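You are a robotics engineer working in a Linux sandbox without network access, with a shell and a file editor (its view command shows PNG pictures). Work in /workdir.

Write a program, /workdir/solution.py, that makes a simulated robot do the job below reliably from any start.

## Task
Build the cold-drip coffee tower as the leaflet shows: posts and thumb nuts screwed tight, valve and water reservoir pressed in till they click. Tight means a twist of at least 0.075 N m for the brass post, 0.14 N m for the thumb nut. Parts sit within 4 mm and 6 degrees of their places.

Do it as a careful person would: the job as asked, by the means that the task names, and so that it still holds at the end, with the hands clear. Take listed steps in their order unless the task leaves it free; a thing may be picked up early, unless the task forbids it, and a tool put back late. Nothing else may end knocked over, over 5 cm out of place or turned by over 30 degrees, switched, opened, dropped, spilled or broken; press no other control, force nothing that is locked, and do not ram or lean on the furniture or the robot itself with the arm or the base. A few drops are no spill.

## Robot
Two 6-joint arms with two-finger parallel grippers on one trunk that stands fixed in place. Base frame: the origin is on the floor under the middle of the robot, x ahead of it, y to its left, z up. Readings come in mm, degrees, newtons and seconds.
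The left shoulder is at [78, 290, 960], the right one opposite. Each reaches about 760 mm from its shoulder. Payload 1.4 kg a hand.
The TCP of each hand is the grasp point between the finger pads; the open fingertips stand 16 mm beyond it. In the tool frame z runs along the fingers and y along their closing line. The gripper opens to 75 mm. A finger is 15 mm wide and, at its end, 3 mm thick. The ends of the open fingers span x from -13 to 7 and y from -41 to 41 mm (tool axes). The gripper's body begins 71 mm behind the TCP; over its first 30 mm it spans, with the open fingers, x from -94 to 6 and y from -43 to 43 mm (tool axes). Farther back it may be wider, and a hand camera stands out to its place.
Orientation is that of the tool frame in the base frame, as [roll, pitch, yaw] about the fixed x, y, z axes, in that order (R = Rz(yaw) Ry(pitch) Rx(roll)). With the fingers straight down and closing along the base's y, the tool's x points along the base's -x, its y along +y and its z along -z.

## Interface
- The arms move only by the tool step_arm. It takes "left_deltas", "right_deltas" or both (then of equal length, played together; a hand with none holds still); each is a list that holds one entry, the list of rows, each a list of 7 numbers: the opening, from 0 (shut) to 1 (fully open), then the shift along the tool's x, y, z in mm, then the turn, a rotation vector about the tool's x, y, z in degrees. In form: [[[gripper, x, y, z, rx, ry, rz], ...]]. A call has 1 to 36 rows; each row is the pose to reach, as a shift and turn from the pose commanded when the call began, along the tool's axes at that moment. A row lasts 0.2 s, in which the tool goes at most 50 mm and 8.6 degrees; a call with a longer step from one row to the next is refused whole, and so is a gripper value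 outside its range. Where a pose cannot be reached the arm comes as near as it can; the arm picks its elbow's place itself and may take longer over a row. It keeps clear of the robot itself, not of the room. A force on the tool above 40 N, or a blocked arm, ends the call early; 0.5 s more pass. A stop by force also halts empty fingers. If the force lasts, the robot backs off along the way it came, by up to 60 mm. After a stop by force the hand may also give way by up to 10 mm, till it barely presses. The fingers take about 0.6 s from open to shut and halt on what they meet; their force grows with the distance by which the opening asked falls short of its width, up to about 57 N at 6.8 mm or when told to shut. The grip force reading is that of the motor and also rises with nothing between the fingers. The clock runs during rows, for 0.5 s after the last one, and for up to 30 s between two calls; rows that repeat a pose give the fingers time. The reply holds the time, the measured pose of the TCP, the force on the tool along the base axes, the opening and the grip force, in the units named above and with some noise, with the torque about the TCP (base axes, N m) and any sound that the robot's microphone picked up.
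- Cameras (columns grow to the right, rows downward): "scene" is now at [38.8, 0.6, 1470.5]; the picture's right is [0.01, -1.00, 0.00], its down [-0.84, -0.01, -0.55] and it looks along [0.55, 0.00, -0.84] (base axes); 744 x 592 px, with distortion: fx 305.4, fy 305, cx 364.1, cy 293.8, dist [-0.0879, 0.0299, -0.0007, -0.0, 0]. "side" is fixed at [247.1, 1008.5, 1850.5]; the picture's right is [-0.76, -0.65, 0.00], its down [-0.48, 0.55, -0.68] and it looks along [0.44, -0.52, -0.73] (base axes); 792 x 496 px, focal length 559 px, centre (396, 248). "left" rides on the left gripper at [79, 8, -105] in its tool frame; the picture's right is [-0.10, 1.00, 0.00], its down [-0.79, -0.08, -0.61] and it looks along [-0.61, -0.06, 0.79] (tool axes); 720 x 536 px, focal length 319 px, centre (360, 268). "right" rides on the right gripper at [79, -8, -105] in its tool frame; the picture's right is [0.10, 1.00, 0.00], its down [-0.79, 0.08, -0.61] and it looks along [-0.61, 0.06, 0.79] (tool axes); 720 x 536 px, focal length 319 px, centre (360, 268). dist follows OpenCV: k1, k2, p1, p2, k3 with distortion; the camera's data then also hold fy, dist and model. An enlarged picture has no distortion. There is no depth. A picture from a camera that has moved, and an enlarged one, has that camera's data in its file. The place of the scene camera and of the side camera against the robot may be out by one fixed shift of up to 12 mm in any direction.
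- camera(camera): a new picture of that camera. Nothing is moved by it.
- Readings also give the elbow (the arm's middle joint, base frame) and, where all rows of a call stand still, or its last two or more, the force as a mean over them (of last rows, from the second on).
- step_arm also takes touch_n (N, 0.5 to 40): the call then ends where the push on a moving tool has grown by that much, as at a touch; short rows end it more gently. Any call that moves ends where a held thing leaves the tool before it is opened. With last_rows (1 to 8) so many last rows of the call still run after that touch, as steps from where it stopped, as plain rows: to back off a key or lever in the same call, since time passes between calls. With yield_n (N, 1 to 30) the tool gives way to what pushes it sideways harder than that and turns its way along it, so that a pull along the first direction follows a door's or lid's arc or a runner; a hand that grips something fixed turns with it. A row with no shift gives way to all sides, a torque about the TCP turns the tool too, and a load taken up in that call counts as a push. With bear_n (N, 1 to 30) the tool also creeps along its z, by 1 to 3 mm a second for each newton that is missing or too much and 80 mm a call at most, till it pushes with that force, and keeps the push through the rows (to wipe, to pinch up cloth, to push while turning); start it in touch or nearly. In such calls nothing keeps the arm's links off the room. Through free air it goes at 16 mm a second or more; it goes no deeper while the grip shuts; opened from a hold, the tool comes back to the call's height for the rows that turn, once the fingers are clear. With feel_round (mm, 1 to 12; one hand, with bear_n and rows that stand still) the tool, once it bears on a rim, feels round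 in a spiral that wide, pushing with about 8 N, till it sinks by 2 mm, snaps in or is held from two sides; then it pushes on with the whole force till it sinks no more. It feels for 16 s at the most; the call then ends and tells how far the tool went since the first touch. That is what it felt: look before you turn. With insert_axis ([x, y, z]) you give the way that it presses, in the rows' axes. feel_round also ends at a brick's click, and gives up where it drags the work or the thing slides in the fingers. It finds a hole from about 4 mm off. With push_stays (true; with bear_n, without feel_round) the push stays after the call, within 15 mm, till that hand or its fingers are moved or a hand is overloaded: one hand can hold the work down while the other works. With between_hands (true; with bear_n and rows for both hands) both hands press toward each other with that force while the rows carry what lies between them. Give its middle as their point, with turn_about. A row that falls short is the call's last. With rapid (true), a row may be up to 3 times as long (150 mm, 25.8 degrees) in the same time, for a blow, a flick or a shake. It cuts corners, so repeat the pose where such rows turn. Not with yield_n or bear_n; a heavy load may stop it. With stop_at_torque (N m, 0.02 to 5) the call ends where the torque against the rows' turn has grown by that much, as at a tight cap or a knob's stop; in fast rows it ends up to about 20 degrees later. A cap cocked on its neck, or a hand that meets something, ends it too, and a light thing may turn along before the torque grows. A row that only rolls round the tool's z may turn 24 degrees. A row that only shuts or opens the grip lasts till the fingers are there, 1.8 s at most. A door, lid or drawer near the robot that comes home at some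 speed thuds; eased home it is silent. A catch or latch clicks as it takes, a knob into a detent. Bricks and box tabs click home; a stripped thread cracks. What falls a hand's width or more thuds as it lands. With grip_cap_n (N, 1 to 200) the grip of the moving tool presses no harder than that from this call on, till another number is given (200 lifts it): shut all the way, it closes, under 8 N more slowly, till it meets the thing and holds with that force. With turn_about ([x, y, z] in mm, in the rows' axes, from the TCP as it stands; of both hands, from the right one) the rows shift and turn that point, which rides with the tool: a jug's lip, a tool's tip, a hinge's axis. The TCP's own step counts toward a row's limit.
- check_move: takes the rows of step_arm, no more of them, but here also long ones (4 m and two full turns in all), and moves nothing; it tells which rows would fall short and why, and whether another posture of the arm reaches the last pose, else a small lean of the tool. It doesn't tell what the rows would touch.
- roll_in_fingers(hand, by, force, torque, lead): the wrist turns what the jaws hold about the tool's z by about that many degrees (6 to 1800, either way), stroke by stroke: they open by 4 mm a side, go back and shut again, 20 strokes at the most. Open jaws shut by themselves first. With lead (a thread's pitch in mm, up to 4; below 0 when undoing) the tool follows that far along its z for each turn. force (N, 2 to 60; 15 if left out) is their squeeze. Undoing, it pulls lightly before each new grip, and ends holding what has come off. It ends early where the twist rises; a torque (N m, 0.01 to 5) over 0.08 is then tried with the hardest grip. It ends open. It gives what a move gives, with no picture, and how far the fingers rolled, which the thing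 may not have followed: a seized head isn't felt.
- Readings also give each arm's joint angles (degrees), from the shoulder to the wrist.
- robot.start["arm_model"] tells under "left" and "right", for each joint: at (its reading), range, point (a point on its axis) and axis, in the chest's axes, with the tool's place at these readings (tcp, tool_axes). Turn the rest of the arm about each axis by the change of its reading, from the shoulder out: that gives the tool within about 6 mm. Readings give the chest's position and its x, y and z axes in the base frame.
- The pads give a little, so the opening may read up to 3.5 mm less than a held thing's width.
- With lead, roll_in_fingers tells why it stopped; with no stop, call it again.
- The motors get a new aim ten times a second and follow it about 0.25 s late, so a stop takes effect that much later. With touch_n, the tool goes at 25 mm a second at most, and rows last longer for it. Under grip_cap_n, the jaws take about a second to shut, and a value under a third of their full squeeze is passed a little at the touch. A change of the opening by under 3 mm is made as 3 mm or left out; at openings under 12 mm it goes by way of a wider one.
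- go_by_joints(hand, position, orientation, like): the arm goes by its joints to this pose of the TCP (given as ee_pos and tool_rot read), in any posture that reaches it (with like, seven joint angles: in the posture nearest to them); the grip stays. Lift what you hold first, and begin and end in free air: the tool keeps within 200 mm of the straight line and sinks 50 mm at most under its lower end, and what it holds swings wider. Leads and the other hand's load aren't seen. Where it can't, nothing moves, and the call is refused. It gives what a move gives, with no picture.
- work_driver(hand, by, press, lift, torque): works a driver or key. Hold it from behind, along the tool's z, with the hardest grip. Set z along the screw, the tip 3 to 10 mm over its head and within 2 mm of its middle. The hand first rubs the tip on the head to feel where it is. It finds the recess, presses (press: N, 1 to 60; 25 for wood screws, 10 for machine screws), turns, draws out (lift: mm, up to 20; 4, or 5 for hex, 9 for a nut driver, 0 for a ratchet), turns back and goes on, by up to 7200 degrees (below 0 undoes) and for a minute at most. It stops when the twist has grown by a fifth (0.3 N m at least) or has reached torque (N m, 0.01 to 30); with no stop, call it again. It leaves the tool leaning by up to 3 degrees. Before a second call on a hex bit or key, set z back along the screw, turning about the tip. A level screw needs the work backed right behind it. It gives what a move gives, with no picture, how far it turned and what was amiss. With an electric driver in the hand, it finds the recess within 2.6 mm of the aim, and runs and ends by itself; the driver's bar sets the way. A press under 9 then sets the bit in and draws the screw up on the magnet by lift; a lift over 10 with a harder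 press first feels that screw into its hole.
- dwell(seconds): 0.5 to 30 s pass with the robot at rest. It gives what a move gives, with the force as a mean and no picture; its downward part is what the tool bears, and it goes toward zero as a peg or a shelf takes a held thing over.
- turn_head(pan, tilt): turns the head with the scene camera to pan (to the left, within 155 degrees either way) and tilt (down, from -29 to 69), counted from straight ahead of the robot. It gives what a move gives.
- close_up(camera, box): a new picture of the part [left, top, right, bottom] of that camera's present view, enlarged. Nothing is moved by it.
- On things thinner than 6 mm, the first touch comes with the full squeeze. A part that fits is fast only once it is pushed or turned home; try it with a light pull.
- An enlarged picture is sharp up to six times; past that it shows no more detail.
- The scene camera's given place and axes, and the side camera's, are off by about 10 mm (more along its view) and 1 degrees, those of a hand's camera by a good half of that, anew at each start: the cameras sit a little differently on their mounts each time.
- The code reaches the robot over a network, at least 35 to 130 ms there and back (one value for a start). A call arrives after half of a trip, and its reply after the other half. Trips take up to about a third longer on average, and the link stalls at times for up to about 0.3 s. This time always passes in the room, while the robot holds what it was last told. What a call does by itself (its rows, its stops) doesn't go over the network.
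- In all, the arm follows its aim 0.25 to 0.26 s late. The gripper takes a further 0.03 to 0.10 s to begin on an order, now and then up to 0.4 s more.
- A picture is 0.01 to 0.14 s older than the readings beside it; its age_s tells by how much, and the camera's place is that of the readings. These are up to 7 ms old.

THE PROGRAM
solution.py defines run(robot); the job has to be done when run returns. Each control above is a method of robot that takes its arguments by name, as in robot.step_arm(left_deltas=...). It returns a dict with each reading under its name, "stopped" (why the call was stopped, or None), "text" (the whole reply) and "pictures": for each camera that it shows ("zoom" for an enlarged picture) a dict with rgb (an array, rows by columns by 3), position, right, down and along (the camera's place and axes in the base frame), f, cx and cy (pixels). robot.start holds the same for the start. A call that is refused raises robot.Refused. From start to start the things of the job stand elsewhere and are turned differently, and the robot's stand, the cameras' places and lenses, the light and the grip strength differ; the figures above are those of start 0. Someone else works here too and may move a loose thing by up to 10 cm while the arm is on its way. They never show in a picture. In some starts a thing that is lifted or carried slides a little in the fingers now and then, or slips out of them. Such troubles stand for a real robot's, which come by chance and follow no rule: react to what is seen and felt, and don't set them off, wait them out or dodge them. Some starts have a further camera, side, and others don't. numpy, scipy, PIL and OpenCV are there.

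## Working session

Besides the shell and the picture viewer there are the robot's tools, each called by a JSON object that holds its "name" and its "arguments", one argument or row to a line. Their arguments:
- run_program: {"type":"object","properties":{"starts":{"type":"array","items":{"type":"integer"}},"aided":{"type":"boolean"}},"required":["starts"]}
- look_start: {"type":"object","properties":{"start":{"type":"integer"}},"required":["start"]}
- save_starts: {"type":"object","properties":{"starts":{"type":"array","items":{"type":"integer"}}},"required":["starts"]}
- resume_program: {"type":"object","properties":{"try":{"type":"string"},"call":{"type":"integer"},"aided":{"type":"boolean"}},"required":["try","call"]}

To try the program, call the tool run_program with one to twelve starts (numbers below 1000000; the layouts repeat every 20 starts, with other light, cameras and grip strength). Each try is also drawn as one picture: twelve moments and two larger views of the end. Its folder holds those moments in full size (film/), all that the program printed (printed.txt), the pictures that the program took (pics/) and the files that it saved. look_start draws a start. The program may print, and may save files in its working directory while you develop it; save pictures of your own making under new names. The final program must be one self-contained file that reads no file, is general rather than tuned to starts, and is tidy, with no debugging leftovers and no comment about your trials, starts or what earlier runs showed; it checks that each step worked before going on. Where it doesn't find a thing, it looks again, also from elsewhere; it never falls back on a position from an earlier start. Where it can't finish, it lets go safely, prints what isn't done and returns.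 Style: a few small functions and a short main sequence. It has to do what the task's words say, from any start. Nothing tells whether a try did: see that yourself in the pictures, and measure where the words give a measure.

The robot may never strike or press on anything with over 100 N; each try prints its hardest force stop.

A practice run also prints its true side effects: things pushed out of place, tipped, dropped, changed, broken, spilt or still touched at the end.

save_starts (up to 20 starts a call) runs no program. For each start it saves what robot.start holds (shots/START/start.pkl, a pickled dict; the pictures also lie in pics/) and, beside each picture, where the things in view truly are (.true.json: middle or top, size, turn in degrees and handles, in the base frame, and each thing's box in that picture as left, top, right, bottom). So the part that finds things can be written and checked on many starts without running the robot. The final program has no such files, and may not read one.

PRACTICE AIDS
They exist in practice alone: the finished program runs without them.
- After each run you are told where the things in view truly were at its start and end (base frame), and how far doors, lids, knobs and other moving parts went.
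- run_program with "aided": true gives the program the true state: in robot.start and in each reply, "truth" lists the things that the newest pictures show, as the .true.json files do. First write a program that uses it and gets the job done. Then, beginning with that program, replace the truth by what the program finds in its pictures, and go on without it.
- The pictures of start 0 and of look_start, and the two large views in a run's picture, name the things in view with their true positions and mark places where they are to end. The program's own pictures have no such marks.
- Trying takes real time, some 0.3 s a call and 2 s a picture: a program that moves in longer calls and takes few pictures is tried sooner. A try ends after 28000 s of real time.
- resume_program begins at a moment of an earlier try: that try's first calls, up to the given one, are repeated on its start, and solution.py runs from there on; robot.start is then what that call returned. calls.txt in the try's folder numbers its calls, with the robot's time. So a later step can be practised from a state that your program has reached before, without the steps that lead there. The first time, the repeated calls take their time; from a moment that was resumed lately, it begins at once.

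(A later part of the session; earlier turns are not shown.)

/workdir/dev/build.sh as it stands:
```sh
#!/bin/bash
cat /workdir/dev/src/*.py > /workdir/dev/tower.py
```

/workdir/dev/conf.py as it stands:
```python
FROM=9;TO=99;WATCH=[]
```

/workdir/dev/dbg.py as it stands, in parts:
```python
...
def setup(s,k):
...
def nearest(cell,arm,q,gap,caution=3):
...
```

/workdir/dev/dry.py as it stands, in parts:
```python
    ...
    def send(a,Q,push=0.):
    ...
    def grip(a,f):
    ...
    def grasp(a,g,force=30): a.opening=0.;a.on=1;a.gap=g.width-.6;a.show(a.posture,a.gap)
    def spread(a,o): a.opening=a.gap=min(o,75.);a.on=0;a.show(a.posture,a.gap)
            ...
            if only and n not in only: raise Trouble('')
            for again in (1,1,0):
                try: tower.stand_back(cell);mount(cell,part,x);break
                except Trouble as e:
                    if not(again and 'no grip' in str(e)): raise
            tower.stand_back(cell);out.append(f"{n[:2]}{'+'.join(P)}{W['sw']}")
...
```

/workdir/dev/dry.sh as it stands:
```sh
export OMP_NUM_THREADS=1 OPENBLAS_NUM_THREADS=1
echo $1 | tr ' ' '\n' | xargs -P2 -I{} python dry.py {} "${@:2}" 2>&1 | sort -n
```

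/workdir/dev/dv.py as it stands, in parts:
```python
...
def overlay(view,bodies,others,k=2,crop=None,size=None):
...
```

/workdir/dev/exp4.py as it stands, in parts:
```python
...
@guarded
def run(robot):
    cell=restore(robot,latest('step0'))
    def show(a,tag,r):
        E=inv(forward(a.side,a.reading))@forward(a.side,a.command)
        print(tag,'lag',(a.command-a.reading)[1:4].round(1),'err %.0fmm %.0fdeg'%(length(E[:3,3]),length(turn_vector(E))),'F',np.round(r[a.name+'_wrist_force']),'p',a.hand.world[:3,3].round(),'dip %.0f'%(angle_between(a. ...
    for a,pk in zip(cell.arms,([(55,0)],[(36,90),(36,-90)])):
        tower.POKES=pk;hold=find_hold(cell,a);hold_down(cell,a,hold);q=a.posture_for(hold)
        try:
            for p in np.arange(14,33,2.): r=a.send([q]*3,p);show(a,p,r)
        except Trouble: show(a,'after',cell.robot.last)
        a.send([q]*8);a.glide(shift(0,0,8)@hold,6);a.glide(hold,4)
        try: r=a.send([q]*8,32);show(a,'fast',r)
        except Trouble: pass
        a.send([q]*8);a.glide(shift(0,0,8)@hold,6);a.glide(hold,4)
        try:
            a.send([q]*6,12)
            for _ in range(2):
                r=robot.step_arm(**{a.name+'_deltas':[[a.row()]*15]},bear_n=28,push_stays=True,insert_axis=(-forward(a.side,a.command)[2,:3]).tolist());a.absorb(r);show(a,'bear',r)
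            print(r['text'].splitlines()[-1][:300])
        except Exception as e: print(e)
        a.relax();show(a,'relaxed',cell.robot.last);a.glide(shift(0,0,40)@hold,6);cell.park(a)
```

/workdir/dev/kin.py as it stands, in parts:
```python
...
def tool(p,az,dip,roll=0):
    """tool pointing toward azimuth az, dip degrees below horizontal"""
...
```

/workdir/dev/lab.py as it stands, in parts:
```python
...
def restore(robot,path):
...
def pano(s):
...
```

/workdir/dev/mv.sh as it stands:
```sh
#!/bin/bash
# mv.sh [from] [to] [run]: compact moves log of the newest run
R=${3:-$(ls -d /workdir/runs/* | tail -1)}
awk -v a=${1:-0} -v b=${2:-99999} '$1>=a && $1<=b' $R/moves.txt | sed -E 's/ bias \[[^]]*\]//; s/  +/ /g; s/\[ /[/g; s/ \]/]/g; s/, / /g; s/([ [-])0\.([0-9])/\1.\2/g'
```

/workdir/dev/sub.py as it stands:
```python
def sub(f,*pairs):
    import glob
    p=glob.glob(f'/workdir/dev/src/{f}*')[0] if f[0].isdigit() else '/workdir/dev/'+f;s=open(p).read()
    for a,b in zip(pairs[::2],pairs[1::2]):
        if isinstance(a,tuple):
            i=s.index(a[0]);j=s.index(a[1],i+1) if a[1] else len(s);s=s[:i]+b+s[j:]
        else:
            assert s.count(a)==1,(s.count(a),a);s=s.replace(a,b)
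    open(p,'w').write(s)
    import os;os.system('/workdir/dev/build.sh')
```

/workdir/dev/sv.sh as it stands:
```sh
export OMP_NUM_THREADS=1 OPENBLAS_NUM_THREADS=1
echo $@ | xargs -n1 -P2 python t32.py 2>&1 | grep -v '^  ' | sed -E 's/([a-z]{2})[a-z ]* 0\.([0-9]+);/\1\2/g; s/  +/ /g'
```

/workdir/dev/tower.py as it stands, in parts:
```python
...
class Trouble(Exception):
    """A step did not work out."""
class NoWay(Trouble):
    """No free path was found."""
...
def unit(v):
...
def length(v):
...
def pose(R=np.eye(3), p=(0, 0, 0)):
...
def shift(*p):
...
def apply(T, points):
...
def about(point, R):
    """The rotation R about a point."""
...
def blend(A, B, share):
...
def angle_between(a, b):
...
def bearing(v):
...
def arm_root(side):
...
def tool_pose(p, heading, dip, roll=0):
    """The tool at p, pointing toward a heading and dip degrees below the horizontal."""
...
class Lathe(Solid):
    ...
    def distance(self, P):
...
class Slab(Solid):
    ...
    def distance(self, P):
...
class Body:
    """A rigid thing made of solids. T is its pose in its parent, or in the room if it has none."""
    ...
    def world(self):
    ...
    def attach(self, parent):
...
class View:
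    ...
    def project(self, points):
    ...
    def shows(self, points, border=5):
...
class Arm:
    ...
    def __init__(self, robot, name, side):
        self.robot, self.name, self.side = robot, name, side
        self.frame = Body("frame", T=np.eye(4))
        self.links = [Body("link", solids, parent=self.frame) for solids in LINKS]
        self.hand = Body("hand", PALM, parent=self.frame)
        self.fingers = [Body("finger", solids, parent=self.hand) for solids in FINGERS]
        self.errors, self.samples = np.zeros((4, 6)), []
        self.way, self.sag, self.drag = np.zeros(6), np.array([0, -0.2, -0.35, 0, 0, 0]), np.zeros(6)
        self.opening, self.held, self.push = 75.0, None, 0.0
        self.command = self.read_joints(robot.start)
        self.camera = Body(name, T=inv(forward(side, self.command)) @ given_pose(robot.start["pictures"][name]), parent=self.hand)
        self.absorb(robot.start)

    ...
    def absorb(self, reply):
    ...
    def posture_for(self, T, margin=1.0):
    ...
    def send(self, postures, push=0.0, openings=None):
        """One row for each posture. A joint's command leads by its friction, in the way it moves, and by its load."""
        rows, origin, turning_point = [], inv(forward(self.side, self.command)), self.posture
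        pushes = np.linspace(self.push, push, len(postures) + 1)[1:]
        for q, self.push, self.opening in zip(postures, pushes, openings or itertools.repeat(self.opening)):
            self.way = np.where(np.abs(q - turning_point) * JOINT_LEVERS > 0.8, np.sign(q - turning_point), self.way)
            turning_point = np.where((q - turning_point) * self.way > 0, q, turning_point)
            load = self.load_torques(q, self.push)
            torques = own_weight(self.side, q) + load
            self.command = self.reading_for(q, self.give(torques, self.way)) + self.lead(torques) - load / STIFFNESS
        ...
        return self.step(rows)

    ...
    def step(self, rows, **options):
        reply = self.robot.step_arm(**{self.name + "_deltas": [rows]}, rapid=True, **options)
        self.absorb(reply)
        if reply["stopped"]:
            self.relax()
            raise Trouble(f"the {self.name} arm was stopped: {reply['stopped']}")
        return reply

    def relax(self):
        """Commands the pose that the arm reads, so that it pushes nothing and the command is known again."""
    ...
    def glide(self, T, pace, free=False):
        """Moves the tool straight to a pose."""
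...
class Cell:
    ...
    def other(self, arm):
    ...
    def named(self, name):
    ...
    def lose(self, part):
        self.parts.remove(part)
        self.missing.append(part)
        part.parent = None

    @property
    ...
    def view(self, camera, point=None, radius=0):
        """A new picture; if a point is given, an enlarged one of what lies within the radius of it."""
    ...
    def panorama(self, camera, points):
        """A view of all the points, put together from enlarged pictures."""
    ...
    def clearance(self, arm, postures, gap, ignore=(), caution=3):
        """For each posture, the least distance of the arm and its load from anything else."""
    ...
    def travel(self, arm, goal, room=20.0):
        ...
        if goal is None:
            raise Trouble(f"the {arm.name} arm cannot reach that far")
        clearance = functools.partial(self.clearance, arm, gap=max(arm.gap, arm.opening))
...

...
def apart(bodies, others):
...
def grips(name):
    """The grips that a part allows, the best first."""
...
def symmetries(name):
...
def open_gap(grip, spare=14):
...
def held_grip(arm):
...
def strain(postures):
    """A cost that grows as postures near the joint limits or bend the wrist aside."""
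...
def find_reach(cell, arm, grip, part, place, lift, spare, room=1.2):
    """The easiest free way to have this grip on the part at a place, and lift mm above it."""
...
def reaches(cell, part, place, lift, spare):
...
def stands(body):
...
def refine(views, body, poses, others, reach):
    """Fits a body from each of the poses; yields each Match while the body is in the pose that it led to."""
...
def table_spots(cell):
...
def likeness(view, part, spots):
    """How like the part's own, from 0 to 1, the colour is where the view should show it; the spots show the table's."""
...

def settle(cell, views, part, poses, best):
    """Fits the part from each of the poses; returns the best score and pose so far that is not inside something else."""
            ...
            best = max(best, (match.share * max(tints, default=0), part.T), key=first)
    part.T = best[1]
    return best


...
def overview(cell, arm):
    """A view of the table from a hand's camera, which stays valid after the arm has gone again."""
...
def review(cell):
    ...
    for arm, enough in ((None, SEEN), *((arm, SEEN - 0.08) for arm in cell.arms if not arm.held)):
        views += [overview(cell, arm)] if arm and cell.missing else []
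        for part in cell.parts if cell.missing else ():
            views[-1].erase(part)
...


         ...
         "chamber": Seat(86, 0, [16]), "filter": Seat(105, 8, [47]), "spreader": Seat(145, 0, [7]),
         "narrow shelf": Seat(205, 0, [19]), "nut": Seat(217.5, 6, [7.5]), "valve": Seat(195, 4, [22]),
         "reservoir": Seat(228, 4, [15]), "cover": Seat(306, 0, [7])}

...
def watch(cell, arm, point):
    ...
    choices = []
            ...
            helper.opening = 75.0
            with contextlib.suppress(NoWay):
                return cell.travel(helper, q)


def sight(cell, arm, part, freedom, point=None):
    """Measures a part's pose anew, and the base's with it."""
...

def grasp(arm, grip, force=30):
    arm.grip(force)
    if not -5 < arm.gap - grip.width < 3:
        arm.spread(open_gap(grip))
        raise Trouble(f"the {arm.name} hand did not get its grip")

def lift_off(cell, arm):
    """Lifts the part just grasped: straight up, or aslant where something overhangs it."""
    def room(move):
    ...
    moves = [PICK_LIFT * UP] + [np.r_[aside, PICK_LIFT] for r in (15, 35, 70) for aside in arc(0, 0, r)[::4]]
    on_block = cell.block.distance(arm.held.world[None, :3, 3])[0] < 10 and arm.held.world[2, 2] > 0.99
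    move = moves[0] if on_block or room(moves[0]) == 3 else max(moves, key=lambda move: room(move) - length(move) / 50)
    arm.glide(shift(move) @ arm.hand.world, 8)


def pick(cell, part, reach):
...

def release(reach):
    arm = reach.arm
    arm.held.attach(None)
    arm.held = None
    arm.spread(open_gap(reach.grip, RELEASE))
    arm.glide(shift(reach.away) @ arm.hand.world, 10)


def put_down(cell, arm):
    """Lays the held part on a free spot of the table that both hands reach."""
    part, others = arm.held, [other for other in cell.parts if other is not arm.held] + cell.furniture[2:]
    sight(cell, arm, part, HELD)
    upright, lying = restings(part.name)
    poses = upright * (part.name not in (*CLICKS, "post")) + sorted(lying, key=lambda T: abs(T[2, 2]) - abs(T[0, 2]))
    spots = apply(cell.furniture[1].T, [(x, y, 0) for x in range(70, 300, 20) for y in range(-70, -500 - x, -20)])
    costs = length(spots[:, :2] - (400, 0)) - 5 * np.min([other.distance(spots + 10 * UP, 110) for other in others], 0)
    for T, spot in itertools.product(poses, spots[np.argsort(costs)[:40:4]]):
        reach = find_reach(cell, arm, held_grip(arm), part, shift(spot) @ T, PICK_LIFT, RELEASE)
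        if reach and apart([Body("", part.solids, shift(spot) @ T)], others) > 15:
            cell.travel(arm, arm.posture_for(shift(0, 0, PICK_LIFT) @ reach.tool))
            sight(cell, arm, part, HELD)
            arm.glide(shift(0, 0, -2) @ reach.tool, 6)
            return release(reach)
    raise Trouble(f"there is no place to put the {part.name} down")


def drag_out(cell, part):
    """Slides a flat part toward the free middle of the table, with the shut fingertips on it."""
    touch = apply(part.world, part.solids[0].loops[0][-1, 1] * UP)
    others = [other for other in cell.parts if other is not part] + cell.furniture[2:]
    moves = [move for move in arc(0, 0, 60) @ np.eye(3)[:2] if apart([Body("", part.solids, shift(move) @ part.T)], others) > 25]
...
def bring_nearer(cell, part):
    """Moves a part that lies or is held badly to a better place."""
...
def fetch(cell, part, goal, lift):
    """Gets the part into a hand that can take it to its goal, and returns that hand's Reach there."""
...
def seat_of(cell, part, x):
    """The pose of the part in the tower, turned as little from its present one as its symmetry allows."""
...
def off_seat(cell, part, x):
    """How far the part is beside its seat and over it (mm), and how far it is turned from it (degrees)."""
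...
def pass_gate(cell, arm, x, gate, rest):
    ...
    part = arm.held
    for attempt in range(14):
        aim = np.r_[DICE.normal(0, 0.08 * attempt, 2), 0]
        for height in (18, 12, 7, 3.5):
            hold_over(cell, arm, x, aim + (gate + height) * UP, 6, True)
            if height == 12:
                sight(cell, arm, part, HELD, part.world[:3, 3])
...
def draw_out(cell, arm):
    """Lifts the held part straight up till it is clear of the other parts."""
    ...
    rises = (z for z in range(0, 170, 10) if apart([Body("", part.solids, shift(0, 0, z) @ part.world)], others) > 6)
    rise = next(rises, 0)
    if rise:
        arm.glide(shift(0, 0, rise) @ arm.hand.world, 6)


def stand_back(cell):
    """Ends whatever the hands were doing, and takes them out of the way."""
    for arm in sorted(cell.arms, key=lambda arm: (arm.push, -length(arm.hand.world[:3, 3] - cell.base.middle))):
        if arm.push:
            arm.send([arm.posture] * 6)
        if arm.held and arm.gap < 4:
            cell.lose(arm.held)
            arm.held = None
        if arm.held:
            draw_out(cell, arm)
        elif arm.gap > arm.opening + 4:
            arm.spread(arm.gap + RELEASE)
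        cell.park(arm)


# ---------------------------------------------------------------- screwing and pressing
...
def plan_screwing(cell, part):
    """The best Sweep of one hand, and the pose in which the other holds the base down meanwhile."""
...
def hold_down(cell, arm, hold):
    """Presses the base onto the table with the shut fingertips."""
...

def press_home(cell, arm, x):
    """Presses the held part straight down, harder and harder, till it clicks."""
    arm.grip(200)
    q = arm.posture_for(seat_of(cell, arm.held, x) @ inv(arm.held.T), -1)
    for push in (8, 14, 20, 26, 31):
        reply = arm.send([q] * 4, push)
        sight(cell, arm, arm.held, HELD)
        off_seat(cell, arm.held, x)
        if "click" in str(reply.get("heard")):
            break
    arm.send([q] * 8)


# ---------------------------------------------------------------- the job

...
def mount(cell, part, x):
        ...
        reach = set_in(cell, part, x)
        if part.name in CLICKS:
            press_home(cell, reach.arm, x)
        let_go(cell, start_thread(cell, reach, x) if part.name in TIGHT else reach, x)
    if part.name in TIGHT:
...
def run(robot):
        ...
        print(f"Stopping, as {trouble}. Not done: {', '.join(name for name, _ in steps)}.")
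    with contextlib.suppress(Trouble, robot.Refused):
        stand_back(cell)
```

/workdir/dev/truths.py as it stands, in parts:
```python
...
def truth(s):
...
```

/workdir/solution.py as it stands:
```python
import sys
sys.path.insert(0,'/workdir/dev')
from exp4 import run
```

```bash
cd /workdir/dev
python - <<'EOF'
from sub import sub
sub('40','self.opening, self.held, self.push = 75.0, None, 0.0','self.opening, self.held, self.push, self.heard = 75.0, None, 0.0, ""',
'''        pushes = np.linspace(self.push, push, len(postures) + 1)[1:]
''','''        pushes = push if np.ndim(push) else np.linspace(self.push, push, len(postures) + 1)[1:]
''','''        self.absorb(reply)
        if reply["stopped"]:''','''        self.absorb(reply)
        self.heard += str(reply.get("heard") or "")
        if reply["stopped"]:''')
sub('70','"valve": Seat(195, 4, [22])','"valve": Seat(195.5, 4, [18])','"reservoir": Seat(228, 4, [15]), "cover": Seat(306, 0, [7])','"reservoir": Seat(228.5, 4, [15]), "cover": Seat(306.5, 0, [7])',
('def release(reach):','def put_down'),'',
'def lift_off(cell, arm):','''def release(reach):
    arm = reach.arm
    arm.held.attach(None)
    arm.held = None
    arm.spread(open_gap(reach.grip, RELEASE))
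    arm.glide(shift(reach.away) @ arm.hand.world, 10)


def comes_up(arm, move):
    """Lifts the held part in short steps, and gives up if the hand is held back, so that nothing else is carried off."""
    start, count = arm.hand.world, int(length(move) / 19) + 1
    for goal in (shift(move * (k + 1) / count) @ start for k in range(count)):
        arm.glide(goal, 8)
        if goal[2, 3] - arm.hand.world[2, 3] > 10:
            arm.glide(start, 8)
            return False
    return True


def leave_stuck(cell, arm):
    """Lets go of a part that does not come up; in the tower, its thread or catch has taken."""
    part = arm.held
    release(Reach(0, arm, held_grip(arm), None, -50 * arm.hand.world[:3, 2]))
    x, y, _ = apply(inv(cell.base.world), part.middle)
    if part.name in (*TIGHT, *CLICKS) and abs(x) < 85 and abs(y) < 8:
        part.attach(cell.base)
    raise Trouble(f"the {part.name} is stuck")


def lift_off(cell, arm):''',
'''    on_block = cell.block.distance(arm.held.world[None, :3, 3])[0] < 10 and arm.held.world[2, 2] > 0.99
    move = moves[0] if on_block or room(moves[0]) == 3 else max(moves, key=lambda move: room(move) - length(move) / 50)
    arm.glide(shift(move) @ arm.hand.world, 8)
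''','''    seated = arm.held.world[2, 2] > 0.99 and (arm.held.world[2, 3] > TABLE + 10 or arm.held.name in CLICKS)
    move = moves[0] if seated or room(moves[0]) == 3 else max(moves, key=lambda move: room(move) - length(move) / 50)
    if not comes_up(arm, move):
        leave_stuck(cell, arm)
''',
'''    for attempt in range(14):
        aim = np.r_[DICE.normal(0, 0.08 * attempt, 2), 0]
''','''    for attempt in range(14):
        if attempt and not comes_up(arm, (gate + 18 - off_seat(cell, part, x)[1]) * UP):
            return
        aim = np.r_[DICE.normal(0, 0.08 * attempt, 2), 0]
''',
'''    rise = next(rises, 0)
    if rise:
        arm.glide(shift(0, 0, rise) @ arm.hand.world, 6)
''','''    rise = next(rises, 0)
    if rise and not comes_up(arm, max(rise, 30) * UP):
        leave_stuck(cell, arm)
''','''def grasp(arm, grip, force=30):
    arm.grip(force)
''','''def grasp(arm, grip, force=30):
    arm.grip(force)
    arm.heard = ""
''')
sub('80',('def press_home(',None),'''def press_home(cell, arm, x):
    """Presses the held part straight down, each time harder; tells whether it was heard to snap in."""
    arm.grip(200)
    for push in (3, 8, 12, 16, 20, 24, 28, 31):
        if "snap" not in arm.heard and "click" not in arm.heard:
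            sight(cell, arm, arm.held, HELD)
            goal = shift(0, 0, off_seat(cell, arm.held, x)[1] / 2) @ seat_of(cell, arm.held, x) @ inv(arm.held.T)
            arm.glide(goal, 6)
            with contextlib.suppress(Trouble):
                arm.send([arm.posture_for(goal, -1)] * 10, push * np.array([0.3, 0.55, 0.8, 1, 1, 1, 0.7, 0.4, 0.15, 0]))
    return "snap" in arm.heard or "click" in arm.heard


''')
sub('90','''        if part.name in CLICKS:
            press_home(cell, reach.arm, x)
''','''        if part.name in CLICKS and press_home(cell, reach.arm, x):
            release(reach)
            part.T = seat_of(cell, part, x)
            return part.attach(cell.base)
''')
sub('dry.py',"for again in (1,1,0):","for again in (1,1,1,0):","if not(again and 'no grip' in str(e)): raise","if not again: raise\n                    if 'no grip' not in str(e): P.append(f'({str(e)[:20]})')")
EOF
cat > t43.py <<'EOF'
from dbg import *
for s,k in ((25,10),(35,10)):
    cell,p,x=setup(s,k);out=[]
    print(s,p.middle,p.world[:3,2],len(list(reaches(cell,p,p.world,35,14))))
    for a in cell.arms:
        for g in grips(p.name):
            for S in symmetries(p.name):
                T=p.world@S@g.tool;q=a.posture_for(T,2.5)
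                if q is not None and T[2,2]<-.4: out.append((round(cell.clearance(a,[q],g.width+10,caution=4)[0],1),a,g,T,q))
    for c,a,g,T,q in sorted(out,key=lambda o:-o[0])[:4]: print(' ',c,a.name,g.width,g.tool[:3,3].round(),'h%.0f d%.0f'%(bearing(T[:,2]),angle_between(T[:3,2],UP)-90),q.round(),nearest(cell,a,q,g.width+10,4)[:2])
EOF
export OMP_NUM_THREADS=1 OPENBLAS_NUM_THREADS=1; time python t43.py
```

```text
25 [642.83 -86.85 755.8 ] [-0.58 -0.81 -0.  ] 0
  -2.2 right 32 [-7.  0. 33.] h55 d52 [ 16.  74.  42.  33.  67. -32.] [(-2.2, 'finger', 'block'), (5.2, 'finger', 'valve')]
  -2.2 right 32 [-8.  0. 32.] h38 d58 [ 20.  74.  39.  36.  81. -35.] [(-2.2, 'finger', 'block'), (2.9, 'finger', 'table')]
  -3.3 right 32 [-7.  0. 33.] h42 d51 [ 18.  66.  58.  19.  75. -35.] [(-3.3, 'finger', 'block'), (2.6, 'finger', 'table')]
  -4.6 left 26 [23. -4. 35.] h-35 d40 [34. 80. 34. 16. 89. -1.] [(-4.6, 'L3', 'narrow shelf'), (-0.9, 'hand', 'wide shelf')]
35 [ 522.27 -105.21  755.81] [-0.81 -0.58  0.  ] 33
  5.2 right 32 [-6.  0. 39.] h36 d80 [ 23.  61.  62.  48.  88. -13.] [(5.2, 'finger', 'valve'), (5.2, 'finger', 'valve')]
  5.2 right 32 [-6.  0. 49.] h36 d45 [ 19.  39. 116. -19.  79. -12.] [(5.2, 'finger', 'valve'), (5.2, 'finger', 'valve')]
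  5.2 right 32 [-7.  0. 49.] h36 d52 [ 20.  41. 109.  -6.  80. -12.] [(5.2, 'finger', 'valve'), (5.2, 'finger', 'valve')]
  5.2 right 32 [-8.  0. 48.] h36 d60 [ 21.  44.  99.   9.  83. -13.] [(5.2, 'finger', 'valve'), (5.2, 'finger', 'valve')]
real	0m9.491s
user	0m9.387s
sys	0m0.072s
```

```bash
cd /workdir/dev && python - <<'EOF'
from sub import sub
sub('50','(27, 32, 9), (12, 13, 9)]','(27, 32, 9), (12, 13, 9), (25, 32, 13)]')
sub('80','''    tool = pose(rot("z", sweep.headings[middle]), part.world[:3, 3]) @ sweep.grip.tool
    cell.travel(arm, arm.posture_for(tool @ shift(0, 0, -50)))
''','''    tool, outside = way_in(cell, sweep, part)
    cell.travel(arm, arm.posture_for(outside))
''','def take_hold(','''def way_in(cell, sweep, part):
    """The tool's pose in the middle of the sweep, and the roomiest one from which to come to it."""
    arm, tool = sweep.arm, pose(rot("z", np.median(sweep.headings)), part.world[:3, 3]) @ sweep.grip.tool
    poses = [shift(45 * unit(rise * UP - tool[:3, 2])) @ tool for rise in (0, -0.3, 0.6, -0.6)]
    return tool, max(poses, key=lambda T: min(cell.room(arm, [T], [part]), 12))


def take_hold(''','''    arm.glide(pose(rot("z", np.median(sweep.headings)), part.world[:3, 3]) @ sweep.grip.tool, 60)
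    arm.glide(arm.hand.world @ shift(0, 0, -50), 15)
''','''    for T, pace in zip(way_in(cell, sweep, part), (60, 15)):
        arm.glide(T, pace)
''','''        way = [arm.posture_for(about(axis, R) @ shift(share * reach.away) @ arm.hand.world) for share in (0, 0.5, 1)]
        if strain(way) < np.inf and cell.clearance(arm, way, open_gap(reach.grip), [arm.held]).min() > 1:
''','''        if cell.room(arm, [about(axis, R) @ shift(share * reach.away) @ arm.hand.world for share in (0, 0.5, 1)], [arm.held]) > 3:
''')
sub('45','''    def travel(self''','''    def room(self, arm, poses, ignore=()):
        """The least clearance of the arm in these poses of its tool; minus infinity if it does not reach them."""
        way = [arm.posture_for(T) for T in poses]
        return -np.inf if any(q is None for q in way) else self.clearance(arm, way, arm.gap, ignore).min()

    def travel(self''')
sub('70','''        way = [arm.posture_for(shift(move * share) @ arm.hand.world) for share in (0.15, 0.3, 0.5, 0.75, 1)]
        return min(*cell.clearance(arm, way, arm.gap, [cell.block, cell.furniture[1]]), 3) if strain(way) < np.inf else -np.inf
''','''        way = [shift(move * share) @ arm.hand.world for share in (0.15, 0.3, 0.5, 0.75, 1)]
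        return min(cell.room(arm, way, [cell.furniture[1]]), 3)
''')
sub('60',('    tools = (tool_pose(middle','    view = cell.panorama(arm.camera'),'''    tools = (tool_pose(middle, heading, dip) @ shift(-CAMERA_IN_TOOL - distance * unit([-0.4, 0, 1]))
             for distance in (480, 420, 360) for dip in (50, 60, 40, 70, 30, 80))
    postures = (arm.posture_for(T, 6) for T in tools)
    cell.travel(arm, next((q for q in postures if q is not None and cell.clearance(arm, [q], 75)[0] > 30), None))
''')
EOF
cat > t44.py <<'EOF'
from dbg import *
for s in range(20,40):
    cell,p,x=setup(s,10);out=[]
    cell.panorama=lambda c,P:out.append((c.world[:3,3].round(),round(angle_between(c.world[:3,2],UP)-90),round((np.abs((L:=apply(inv(c.world),P))[:,:2]/np.maximum(L[:,2:],1))<(.85,.65)).all(1).mean(),2))) or Body('')
    cell.refit=lambda *a:0
    for a in cell.arms:
        try: overview(cell,a)
        except Trouble as e: out.append('none')
    if s%4==0 or 'none' in out: print(s,*[o if o=='none' else '%s %s %s'%o for o in out])
cell,p,x=setup(24,6);touch=apply(p.world,9*UP);a=cell.arms[0];out=[]
for h,(d,r) in itertools.product(range(-45,46,15),POKES):
    T=tool_pose(touch,bearing(touch-arm_root(a.side))+h,d,r)@shift(-FINGERTIP);q=a.posture_for(T,2.5)
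    if q is not None: out.append((nearest(cell,a,q,0,6)[0],h,d,r))
print(sorted(out)[-4:],apply(inv(cell.furniture[1].T),[touch,arm_root(1)]))
EOF
export OMP_NUM_THREADS=1 OPENBLAS_NUM_THREADS=1; time python t44.py; python t41.py 35:10
```

```text
20 [ 204.  269. 1037.] 22 0.72 [ 188. -245. 1036.] 22 0.79
24 [212. 213. 967.] 12 0.88 [ 121. -302. 1097.] 32 0.82
28 [ 205.  305. 1037.] 22 0.49 [ 145. -236. 1036.] 22 0.75
32 [ 211.  267. 1037.] 22 0.84 [ 170. -249. 1036.] 22 0.88
36 [ 177.  272. 1037.] 22 0.75 [ 175. -222. 1097.] 32 0.75
[((-8.8, 'hand', 'counter'), 30, 42, 0), ((-7.3, 'hand', 'table'), 30, 35, 0), ((-7.3, 'hand', 'table'), 45, 35, 0), ((-5.3, 'hand', 'counter'), 30, 36, 90)] [[ 329.69  -27.45    8.91]
 [-315.9   -24.55  219.88]]
35 valve [ 522.27 -105.21  755.81] [-0.81 -0.58  0.  ] r [615, 502] [(42, 'block'), (60, 'base'), (60, 'chamber')]
  starts ['l13/12/0', 'l26/35/0', 'l32/25/0', 'l32/27/10', 'l32/29/20', 'l32/31/30', 'l32/33/38', 'r13/14/10', 'r26/35/0'] 
  ends ['l32/27/0', 'l32/29/10', 'l32/36/-15', 'l32/38/0', 'l32/39/10', 'l32/40/20', 'l32/41/-15', 'l32/41/30', 'l32/43/0']
real	0m17.028s
user	0m16.806s
sys	0m0.216s
```

```bash
cd /workdir/dev && python - <<'EOF'
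from sub import sub
sub('50','(35, 0), (36, 90), (36, -90)]  # dip and roll of shut fingers that press on something','(35, 0), (40, 35), (40, -35), (36, 90), (36, -90)]  # dip and roll of shut fingers that press')
sub('70','key=lambda T: abs(T[2, 2]) - abs(T[0, 2])','key=lambda T: 3 * abs(T[2, 2]) - T[0, 2]')
sub('60','for dip in (50, 60, 40, 70, 30, 80))','for dip in range(75, 30, -10))')
EOF
time bash dry.sh "24 25" post spreader valve; time bash dry.sh "30 35" valve
```

```text
24 39s poR+(no room for the left)+(no room for the left)+(no room for the left)[no room for the left arm @[screw, take_hold, travel, __init__]] poR144 sp++R vaR
25 57s poL126 poR114 spL va+++[no grip brought the valve fr @[set_in, fetch]]
30 25s va+R
35 26s va+R
real	0m57.016s
user	1m35.337s
sys	0m0.284s

real	0m26.767s
user	0m51.559s
sys	0m0.154s
```

```bash
cd /workdir/dev && cat > t45.py <<'EOF'
from dbg import *
cell,p,x=setup(24,1);p=[q for q in cell.named('post') if q.parent][0]
sw,hold=plan_screwing(cell,p);a=sw.arm;hold_down(cell,cell.other(a),hold);a.spread(25)
t,o=way_in(cell,sw,p);print(sw.headings[[0,-1]],sw.grip.tool[:3,3],[nearest(cell,a,a.posture_for(T),25)[:2] for T in (t,o)],[a.posture_for(T) for T in (t,o)],cell.clearance(a,[a.posture_for(o)],25))
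EOF
export OMP_NUM_THREADS=1 OPENBLAS_NUM_THREADS=1; python t45.py; sed -i 's/((25,10),(35,10))/((25,10),)/' t43.py; python t43.py
```

```text
[ 12 -90] [ -2.   0. 170.] [[(7.1, 'finger', 'post'), (7.1, 'finger', 'post')], [(22.5, 'finger', 'post'), (22.5, 'finger', 'post')]] [array([ 36.75,  50.89,  90.09, -50.98,  87.75,   0.  ]), array([ 36.56,  41.12, 102.53, -53.65,  87.56,   0.  ])] [22.5]
25 [642.83 -86.85 755.8 ] [-0.58 -0.81 -0.  ] 0
  -0.1 right 32 [-10.   0.  33.] h55 d52 [ 16.  73.  42.  33.  67. -32.] [(-0.1, 'finger', 'block'), (5.4, 'finger', 'valve')]
  -1.9 right 32 [-9.  0. 34.] h55 d45 [ 14.  67.  58.  18.  63. -31.] [(-1.9, 'hand', 'block'), (-1.8, 'finger', 'block')]
  -2.2 right 32 [-7.  0. 33.] h55 d52 [ 16.  74.  42.  33.  67. -32.] [(-2.2, 'finger', 'block'), (5.2, 'finger', 'valve')]
  -2.2 right 32 [-8.  0. 32.] h38 d58 [ 20.  74.  39.  36.  81. -35.] [(-2.2, 'finger', 'block'), (2.9, 'finger', 'table')]
```

```bash
cd /workdir/dev && python - <<'EOF'
from sub import sub
sub('50','def reaches(cell, part, place, lift, spare):\n    found = (find_reach(cell, arm, grip, part, place, lift, spare) for','def reaches(cell, part, *where):\n    found = (find_reach(cell, arm, grip, part, *where) for')
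sub('70',('def bring_nearer(','def fetch('),'''def bring_nearer(cell, part):
    """Moves a part that lies or is held badly to a better place; the fingers may graze a neighbour to get at it."""
    for room in () if part.parent else (1.2, -0.5, -2, -3.5):
        starts = list(reaches(cell, part, part.world, PICK_LIFT, 14, room))
        if starts:
            pick(cell, part, min(starts, key=first))
            break
        if part.name in ("spreader", "cover") and stands(part) and drag_out(cell, part):
            break
    for arm in cell.arms:
        if arm.held:
            put_down(cell, arm)


''','''            part.T = shift(move) @ part.T
            return
''','''            part.T = shift(move) @ part.T
            return True
''','with the shut fingertips on it."""','with the shut fingertips on it; tells whether it could."""',
'''    moves = [move for move in arc(0, 0, 60) @ np.eye(3)[:2] if apart([Body("", part.solids, shift(move) @ part.T)], others) > 25]
    move, choices = min(moves, key=lambda move: length((touch + move)[:2]), default=np.zeros(3)), []
''','''    moves, choices = arc(0, 0, 65) @ np.eye(3)[:2], []
    move = min(moves, key=lambda move: length((touch + move)[:2]) - 2 * apart([part.at(shift(move) @ part.T)], others))
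''','apart([Body("", part.solids, shift(spot) @ T)], others)','apart([part.at(shift(spot) @ T)], others)','apart([Body("", part.solids, shift(0, 0, z) @ part.world)], others)','apart([part.at(shift(0, 0, z) @ part.world)], others)')
sub('20','''    def chain(self):''','''    def at(self, T):
        return Body(self.name, self.solids, T)

    def chain(self):''')
EOF
cat > t45.py <<'EOF'
from dbg import *
cell,p,x=setup(24,0)
_w=tower.way_in
def w(c,sw,p):
    t,o=_w(c,sw,p);a=sw.arm;print(sw.headings[[0,-1]],sw.grip.tool[:3,3],[nearest(cell,a,a.posture_for(T),25)[:2] for T in (t,o)],[a.posture_for(T) for T in (t,o)],cell.clearance(a,[a.posture_for(o)],25));return t,o
tower.way_in=w
try: mount(cell,p,x)
except Trouble as e: print(e)
EOF
export OMP_NUM_THREADS=1 OPENBLAS_NUM_THREADS=1; python t45.py;  bash dry.sh "24 25" spreader valve
```

```text
[ 12 -90] [ -2.   0. 125.] [[(7.1, 'finger', 'post'), (7.1, 'finger', 'post')], [(-11.1, 'hand', 'flask'), (22.5, 'finger', 'post')]] [array([ 36.75,  56.79,  89.85, -56.64,  87.75,   0.  ]), array([ 36.56,  47.22, 103.11, -60.33,  87.56,   0.  ])] [-11.13]
no room for the left arm
24 18s sp++R vaR
25 25s spL va+R
```

```bash
cd /workdir/dev && python - <<'EOF'
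from sub import sub
sub('80',('def way_in(','def take_hold('),'''def way_in(cell, sweep, part):
    """Poses of the tool that lead from free air to the part, and round it to the middle of the sweep."""
    middle = np.median(sweep.headings)
    tools = [pose(rot("z", h), part.world[:3, 3]) @ sweep.grip.tool for h in sorted(sweep.headings, key=lambda h: abs(h - middle))]
    for tool, rise in itertools.product(tools, (0, 0.7, -0.4)):
        outside = shift(45 * unit(rise * UP - tool[:3, 2])) @ tool
        if cell.room(sweep.arm, [outside, blend(outside, tool, 0.6)], [part]) > 5:
            return outside, tool, tools[0]
    raise Trouble(f"no way in to the {part.name}")


''','tool, outside = way_in(cell, sweep, part)','outside, *inside = way_in(cell, sweep, part)','''    arm.glide(tool, 12, free=True)
''','''    for T, pace in zip(inside, (12, 60)):
        arm.glide(T, pace, free=True)
''','zip(way_in(cell, sweep, part), (60, 15))','zip(way[::-1], (60, 60, 15))','def take_hold(cell, sweep, part):','def take_hold(cell, sweep, part, way):',
'''    arm.spread(open_gap(sweep.grip))
    outside, *inside = way_in(cell, sweep, part)
    cell.travel(arm, arm.posture_for(outside))''','''    cell.travel(arm, arm.posture_for(way[0]))''','zip(inside,','zip(way[1:],','''    take_hold(cell, sweep, part)
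''','''    arm.spread(open_gap(sweep.grip))
    way = way_in(cell, sweep, part)
    take_hold(cell, sweep, part, way)
''')
EOF
python - <<'EOF'
from dbg import *
from truths import truth
cell,p,x=setup(34,10);T=inv(cell.block.T)@p.T;print(T[:3,3],T[:3,2],angle_between(T[:3,2],UP))
print([ (t['centre'],t['yaw'],t['tilt']) for t in truth(14) if 'valve' in t['name']],[(t['centre'],t['yaw'],t['tilt']) for t in pano(34)[2] if 'valve' in t['name']])
c,v,tr=pano(34);v.camera=cell.head;u,w=v.project(p.middle).astype(int)
f=restore(None,'cells/34.pkl').named('valve')[0];print('false',apply(inv(cell.block.T),f.middle),f.T[:3,2])
im=overlay(v,[p,f],cell.parts,1);u2,w2=v.project(f.middle).astype(int)
cv2.imwrite('/workdir/pics/a.jpg',cv2.resize(np.hstack([im[w-110:w+110,u-110:u+110],im[w2-110:w2+110,u2-110:u2+110]]),None,fx=2,fy=2))
EOF
```

```text
[-50.7  -70.93   1.18] [-0.01 -0.07  1.  ] 4.006661511527448
[([389.0, 48.0, 765.0], 126.0, 4)] [([389.0, 48.0, 765.0], 126.0, 4)]
false [  55.92 -206.1    15.82] [-0.4   0.92 -0.  ]
```

View /workdir/pics/a.jpg

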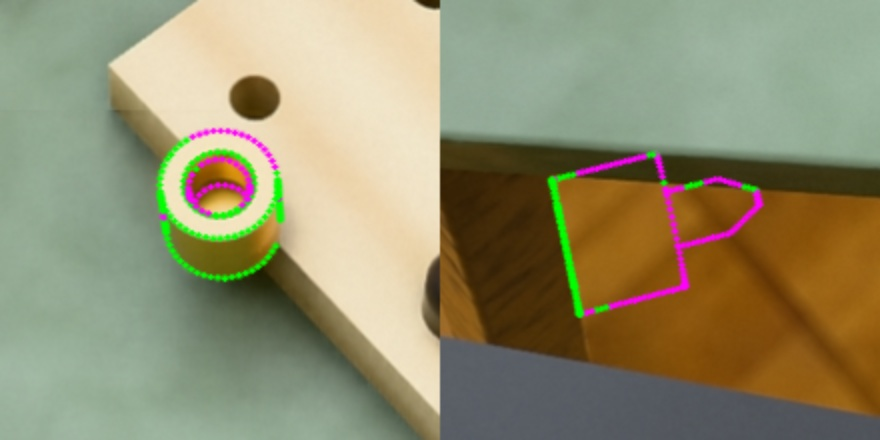

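```bash
cd /workdir/dev && python - <<'EOF'
from sub import sub
sub('60',('def settle(','    part.T = best[1]'),'''def is_possible(cell, part):
    """Whether the part is over the table and not inside something else."""
    others = [body for body in cell.movables if part not in body.chain()]
    return (cell.furniture[1].distance(np.array([[*part.middle[:2], TABLE - 5]]))[0] < 5
            and apart([part], others + cell.furniture) > -4 and all(length(part.middle - other.middle) > 12 for other in others))


def settle(cell, views, part, poses, best):
    """Fits the part from each of the poses; returns the best score and pose so far."""
    for match in refine(views, part, poses, cell.movables, 4):
        if match.points > 40 and match.share > best[0] and is_possible(cell, part):
            tints = [likeness(view, part, table_spots(cell)) for view in views if view.shows(part.middle)]
            best = max(best, (match.share * max(tints, default=0), part.T), key=first)
''','''        views += [overview(cell, arm)] if arm and cell.missing else []
''','''        with contextlib.suppress(NoWay):
            views += [overview(cell, arm)] if arm and cell.missing else []
''')
sub('45','''            raise Trouble(f"the {arm.name} arm cannot reach that far")''','''            raise NoWay(f"the {arm.name} arm cannot reach that far")''')
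sub('40','''        return reply

    def relax''','''        if self.held and self.gap < 4:
            raise Trouble(f"the {self.held.name} has slipped out of the fingers")
        return reply

    def relax''')
sub('70','''        if arm.push:
            arm.send([arm.posture] * 6)
        if arm.held and arm.gap < 4:
            cell.lose(arm.held)
            arm.held = None
        if arm.held:
            draw_out(cell, arm)
        elif arm.gap > arm.opening + 4:
''','''        if arm.held and arm.gap < 4:
            cell.lose(arm.held)
            arm.held = None
        if arm.push:
            arm.send([arm.posture] * 6)
        if arm.held:
            draw_out(cell, arm)
            continue
        if arm.gap > arm.opening + 2:
''','and takes them out of the way."""','and takes the empty ones out of the way."""')
sub('45','''        self.missing.append(part)
        part.parent = None
''','''        self.missing.append(part)
        part.attach(None)
''')
sub('90','''        stand_back(cell)
''' if 0 else '''    with contextlib.suppress(Trouble, robot.Refused):
        stand_back(cell)''','''    finish(cell)''','''def run(robot):''','''def finish(cell):
    """Lays down whatever a hand still holds, and parks the arms."""
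    for arm in cell.arms * 2:
        with contextlib.suppress(Trouble, cell.robot.Refused):
            stand_back(cell)
            if arm.held:
                put_down(cell, arm)


def run(robot):''')
EOF
sed -i 's/exp4/exp3/' /workdir/solution.py; echo "FROM=10;TO=99;WATCH=[]" > conf.py; (nohup bash sv.sh 34 > sv34.txt 2>&1 &)
```

```text
(no output)
```

{"name": "resume_program", "arguments": {
  "try": "025_start28",
  "call": 1109,
  "aided": true
}}

```text
start 28: the program ran to its end; ended at 1962 s after 187 calls; force stops 0; side effects: none; picture: runs/027_start28/film.png
truly, at the start (base frame, mm): drip tower base middle [566.0, 102.0, 755.0], turned -104.0 degrees; wide-holed shelf middle [460.0, 118.0, 746.0], turned -100.0 degrees; narrow-holed shelf middle [350.0, 137.0, 746.0], turned -115.0 degrees; coffee flask middle [393.0, 375.0, 777.0], turned 171.0 degrees; amber brewing chamber middle [492.0, 393.0, 773.0], turned -18.0 degrees; steel filter middle [308.0, -5.0, 759.0], turned -142.0 degrees; drip spreader middle [444.0, 277.0, 749.0], turned 124.0 degrees; reservoir cover middle [616.0, 304.0, 754.0], turned -133.0 degrees; brass post middle [558.0, -206.0, 876.0], turned -96.0 degrees; thumb nut middle [484.0, -189.0, 776.0], turned -96.0 degrees; brass post middle [552.0, -270.0, 876.0], turned -96.0 degrees; thumb nut middle [478.0, -253.0, 776.0], turned -96.0 degrees; drip valve middle [384.0, -34.0, 756.0], turned 104.0 degrees; water reservoir middle [372.0, 18.0, 769.0], turned -103.0 degrees; parts block middle [525.0, -182.0, 757.0], turned -96.0 degrees; leaflet middle [703.0, -242.0, 873.0], turned 80.0 degrees
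truly, at the end (base frame, mm): drip tower base middle [566.0, 101.0, 755.0], turned -104.0 degrees; wide-holed shelf middle [567.0, 101.0, 856.0], turned -104.0 degrees; narrow-holed shelf middle [566.0, 102.0, 971.0], turned -103.0 degrees; coffee flask middle [565.0, 100.0, 797.0], turned 141.0 degrees; amber brewing chamber middle [568.0, 101.0, 879.0], turned -46.0 degrees; drip spreader middle [568.0, 101.0, 915.0], turned 104.0 degrees; reservoir cover middle [566.0, 102.0, 1081.0], turned -154.0 degrees; brass post middle [584.0, 174.0, 872.0], turned -64.0 degrees; thumb nut middle [584.0, 174.0, 989.0], turned -108.0 degrees; brass post middle [548.0, 28.0, 872.0], turned -64.0 degrees; thumb nut middle [548.0, 29.0, 989.0], turned -91.0 degrees; drip valve middle [566.0, 102.0, 979.0], turned -144.0 degrees; water reservoir middle [566.0, 102.0, 1031.0], turned -40.0 degrees; menu stand middle [459.0, 696.0, 1006.0], turned -108.0 degrees
== step10: call 1109 t=1729.5 wall=665
[1174] heard snap
    valve [ -1.   -0.2 979. ] 0 base ([566.0, 101.0, 755.0], -104.0)
== step11: call 1177 t=1812.7 wall=829
[1242] heard snap
    reservoir [  -1.    -0.2 1031. ] 0 base ([566.0, 101.0, 755.0], -104.0)
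== step12: call 1245 t=1893.2 wall=1010
    cover [  -1.    -0.2 1081. ] 0 base ([566.0, 101.0, 755.0], -104.0)
The tower is built.
```

```bash
cd /workdir/dev; cut -c1-150 sv34.txt; R=/workdir/runs/027_start28; grep '##' $R/moves.txt | sed 's/## //; s/aside //; s/height //; s/turned //' | cut -c1-110 | awk '{printf "%s | ", $0}'; echo; bash mv.sh 1168 1174 | grep -v -E 'LOOK|##' | cut -c1-130; bash mv.sh 1236 1242 | grep -v -E 'LOOK|##' | cut -c1-130; cp tower.py tower_v1.py
```

```text
ba54 bl81 wi78 na8 po84 po84 fl65 ch69 fi75 sp8 nu6 nu57 va39 re78 co86 
34 90s missing ['valve'] [] dz -0.7 rot [-0.06 0.11 0.35] menu [ 500. -213. -0.] [ 495. -668. -180.]
1109 STEP 10 valve | 1117 PLAN valve 0.3s [('right', 9, 32, 40, 20)] | 1140 valve 0.9 22.3 0.2 | 1144 valve 1.2 10.6 0.6 | 1152 valve 0.6 2.3 0.8 | 1157 valve 0.6 2.0 0.2 | 1162 valve 0.6 2.1 0.4 | 1167 valve 0.7 2.0 0.3 | 1172 valve 0.7 1.9 0.2 | 1177 STEP 11 reservoir | 1186 PLAN reservoir 0.2s [('left', 8, 58, 55, 10)] | 1208 reservoir 0.3 17.6 0.2 | 1212 reservoir 0.5 7.1 0.4 | 1220 reservoir 0.2 2.4 0.5 | 1225 reservoir 0.6 2.0 0.1 | 1230 reservoir 0.2 1.9 0.1 | 1235 reservoir 0.4 1.8 0.4 | 1240 reservoir 0.3 1.9 0.1 | 1245 STEP 12 cover | 1254 PLAN cover 0.1s [('left', 4, 16, 31, 38)] | 1276 cover 2.1 12.9 0.1 | 1276 cover 2.1 12.9 0.1 | 1284 cover 1.2 11.7 0.1 | 1288 cover 0.5 0.9 0.2 | 1293 cover 0.5 0.2 0.2 | 
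1168 1801.3 r 4 p [565.9 90.3 998.9] lag [-.36 .73 -1.18 .26 .35 -.39] -+-++- gap 31.0 50.0 F [-1.6 -.4 -.9] [.01 .01 .01]
1169 1804.0 r 10 p [566.1 90.8 998.6] lag [-.31 .6 -.09 -1. .66 -.29] -++-+- gap 31.0 50.1 F [-4.3 -1.3 1.6] [-.02 .04 .02]
1173 1806.7 r 4 p [566.4 90.5 999.8] lag [-.35 .73 -.22 -.76 .32 -.41] -++-+- gap 31.0 50.3 F [-2.3 -.5 .7] [-.02 .03 -.05]
1174 1809.3 r 10 p [566.3 90.6 998.5] lag [-.16 .46 .49 -1.85 1.12 -.12] -++-+- gap 31.0 49.7 F [-2.2 -.2 2.5] [-.12 .1 -.03]
1236 1882.0 l 4 p [568.4 92.1 1045.4] lag [-.52 .32 -.37 -.44 -.66 .18] -+-+-+ gap 55.7 50.3 F [-2.0 -.3 -.4] [.01 -.03 -.01]
1237 1884.6 l 10 p [568.7 92.1 1045.4] lag [-.47 .26 -.26 -.53 -.54 .27] -+-+-+ gap 55.7 49.9 F [-1.5 .3 .0] [.03 -.01 -.02]
1241 1887.2 l 4 p [568.6 91.9 1045.6] lag [-.52 .29 .66 -1.68 -.65 .15] -++--+ gap 55.7 49.6 F [-1.8 .3 2.2] [.1 .16 -.04]
1242 1889.8 l 10 p [567.1 91.6 1044.2] lag [-.31 .43 -.89 .04 .25 .65] -+-+-+ gap 55.7 49.9 F [.2 -1.3 -1.0] [-.01 -.06 .01]
```

View /workdir/runs/027_start28/film.png

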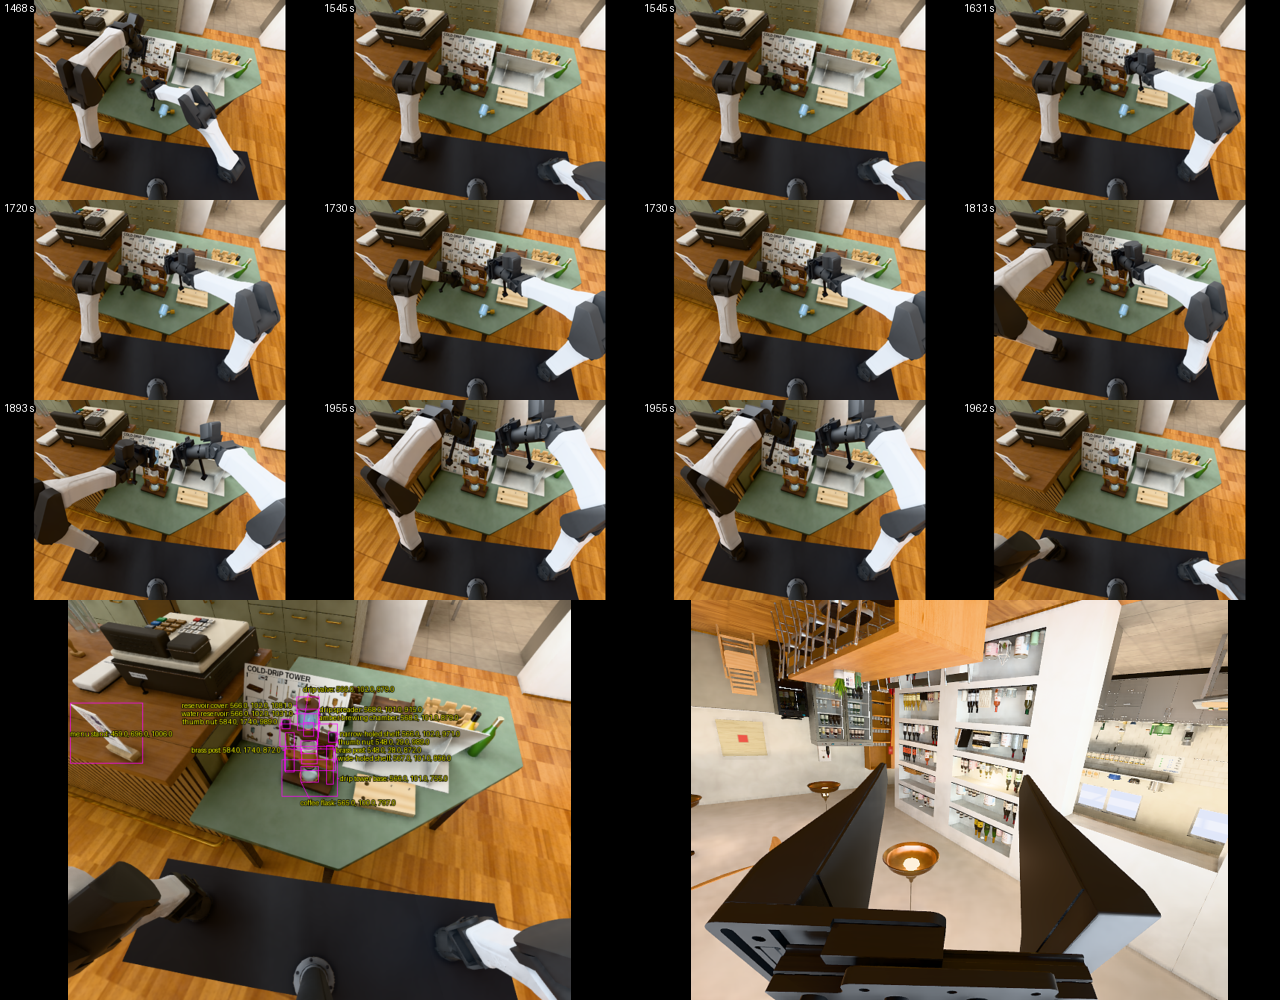

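```bash
cd /workdir/dev
python - <<'EOF'
import re,glob,numpy as np,collections
D=collections.defaultdict(list);A=[]
for f in glob.glob('/workdir/runs/02[3457]*/moves.txt'):
    for l in open(f):
        if 'TROUBLE' in l: break
        if 'LOOK' in l and "['scene']" not in l and '|' in l:
            A.append(float(l.split()[2]))
            for n,p,s in re.findall(r'\| ([a-z ]+) (\d+),([\d.]+)',l): D[n].append((int(p),float(s)))
print('agreement',np.percentile(A,[0,2,10,50]))
for n,v in D.items():
    v=np.array(v);w=v[v[:,0]>=20];print(n,len(v),'few',(v[:,0]<20).sum(),np.percentile(w[:,1],[0,5,50]).round(2),end='; ')
D=collections.defaultdict(list);print()
for f in glob.glob('/workdir/runs/02[3457]*/moves.txt'):
    for l in open(f):
        if 'TROUBLE' in l: break
        if "['scene']" in l:
            for n,p,s in re.findall(r'\| ([a-z ]+) (\d+),([\d.]+)',l): D[n].append((int(p),float(s)))
for n,v in D.items(): print(n,np.min(v,0),end='; ')
EOF
```

```text
agreement [0.41 0.58 0.7  0.75]
base 309 few 41 [0.27 0.59 0.72]; post 70 few 0 [0.66 0.8  0.86]; flask 15 few 0 [0.65 0.66 0.72]; wide shelf 45 few 0 [0.79 0.81 0.87]; chamber 19 few 0 [0.64 0.68 0.77]; filter 13 few 2 [0.71 0.71 0.75]; nut 74 few 0 [0.48 0.51 0.62]; valve 17 few 0 [0.86 0.86 0.9 ]; reservoir 10 few 0 [0.67 0.72 0.81]; cover 6 few 0 [0.58 0.58 0.66]; spreader 10 few 0 [0.61 0.63 0.78]; narrow shelf 22 few 0 [0.83 0.83 0.86]; 
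base [449.     0.67]; block [318.     0.84]; wide shelf [332.     0.91]; narrow shelf [288.    0.9]; post [262.     0.81]; flask [350.     0.65]; chamber [279.     0.73]; filter [175.     0.71]; spreader [239.     0.84]; nut [75.    0.61]; valve [152.     0.78]; reservoir [287.     0.62]; cover [215.     0.82]; 
```

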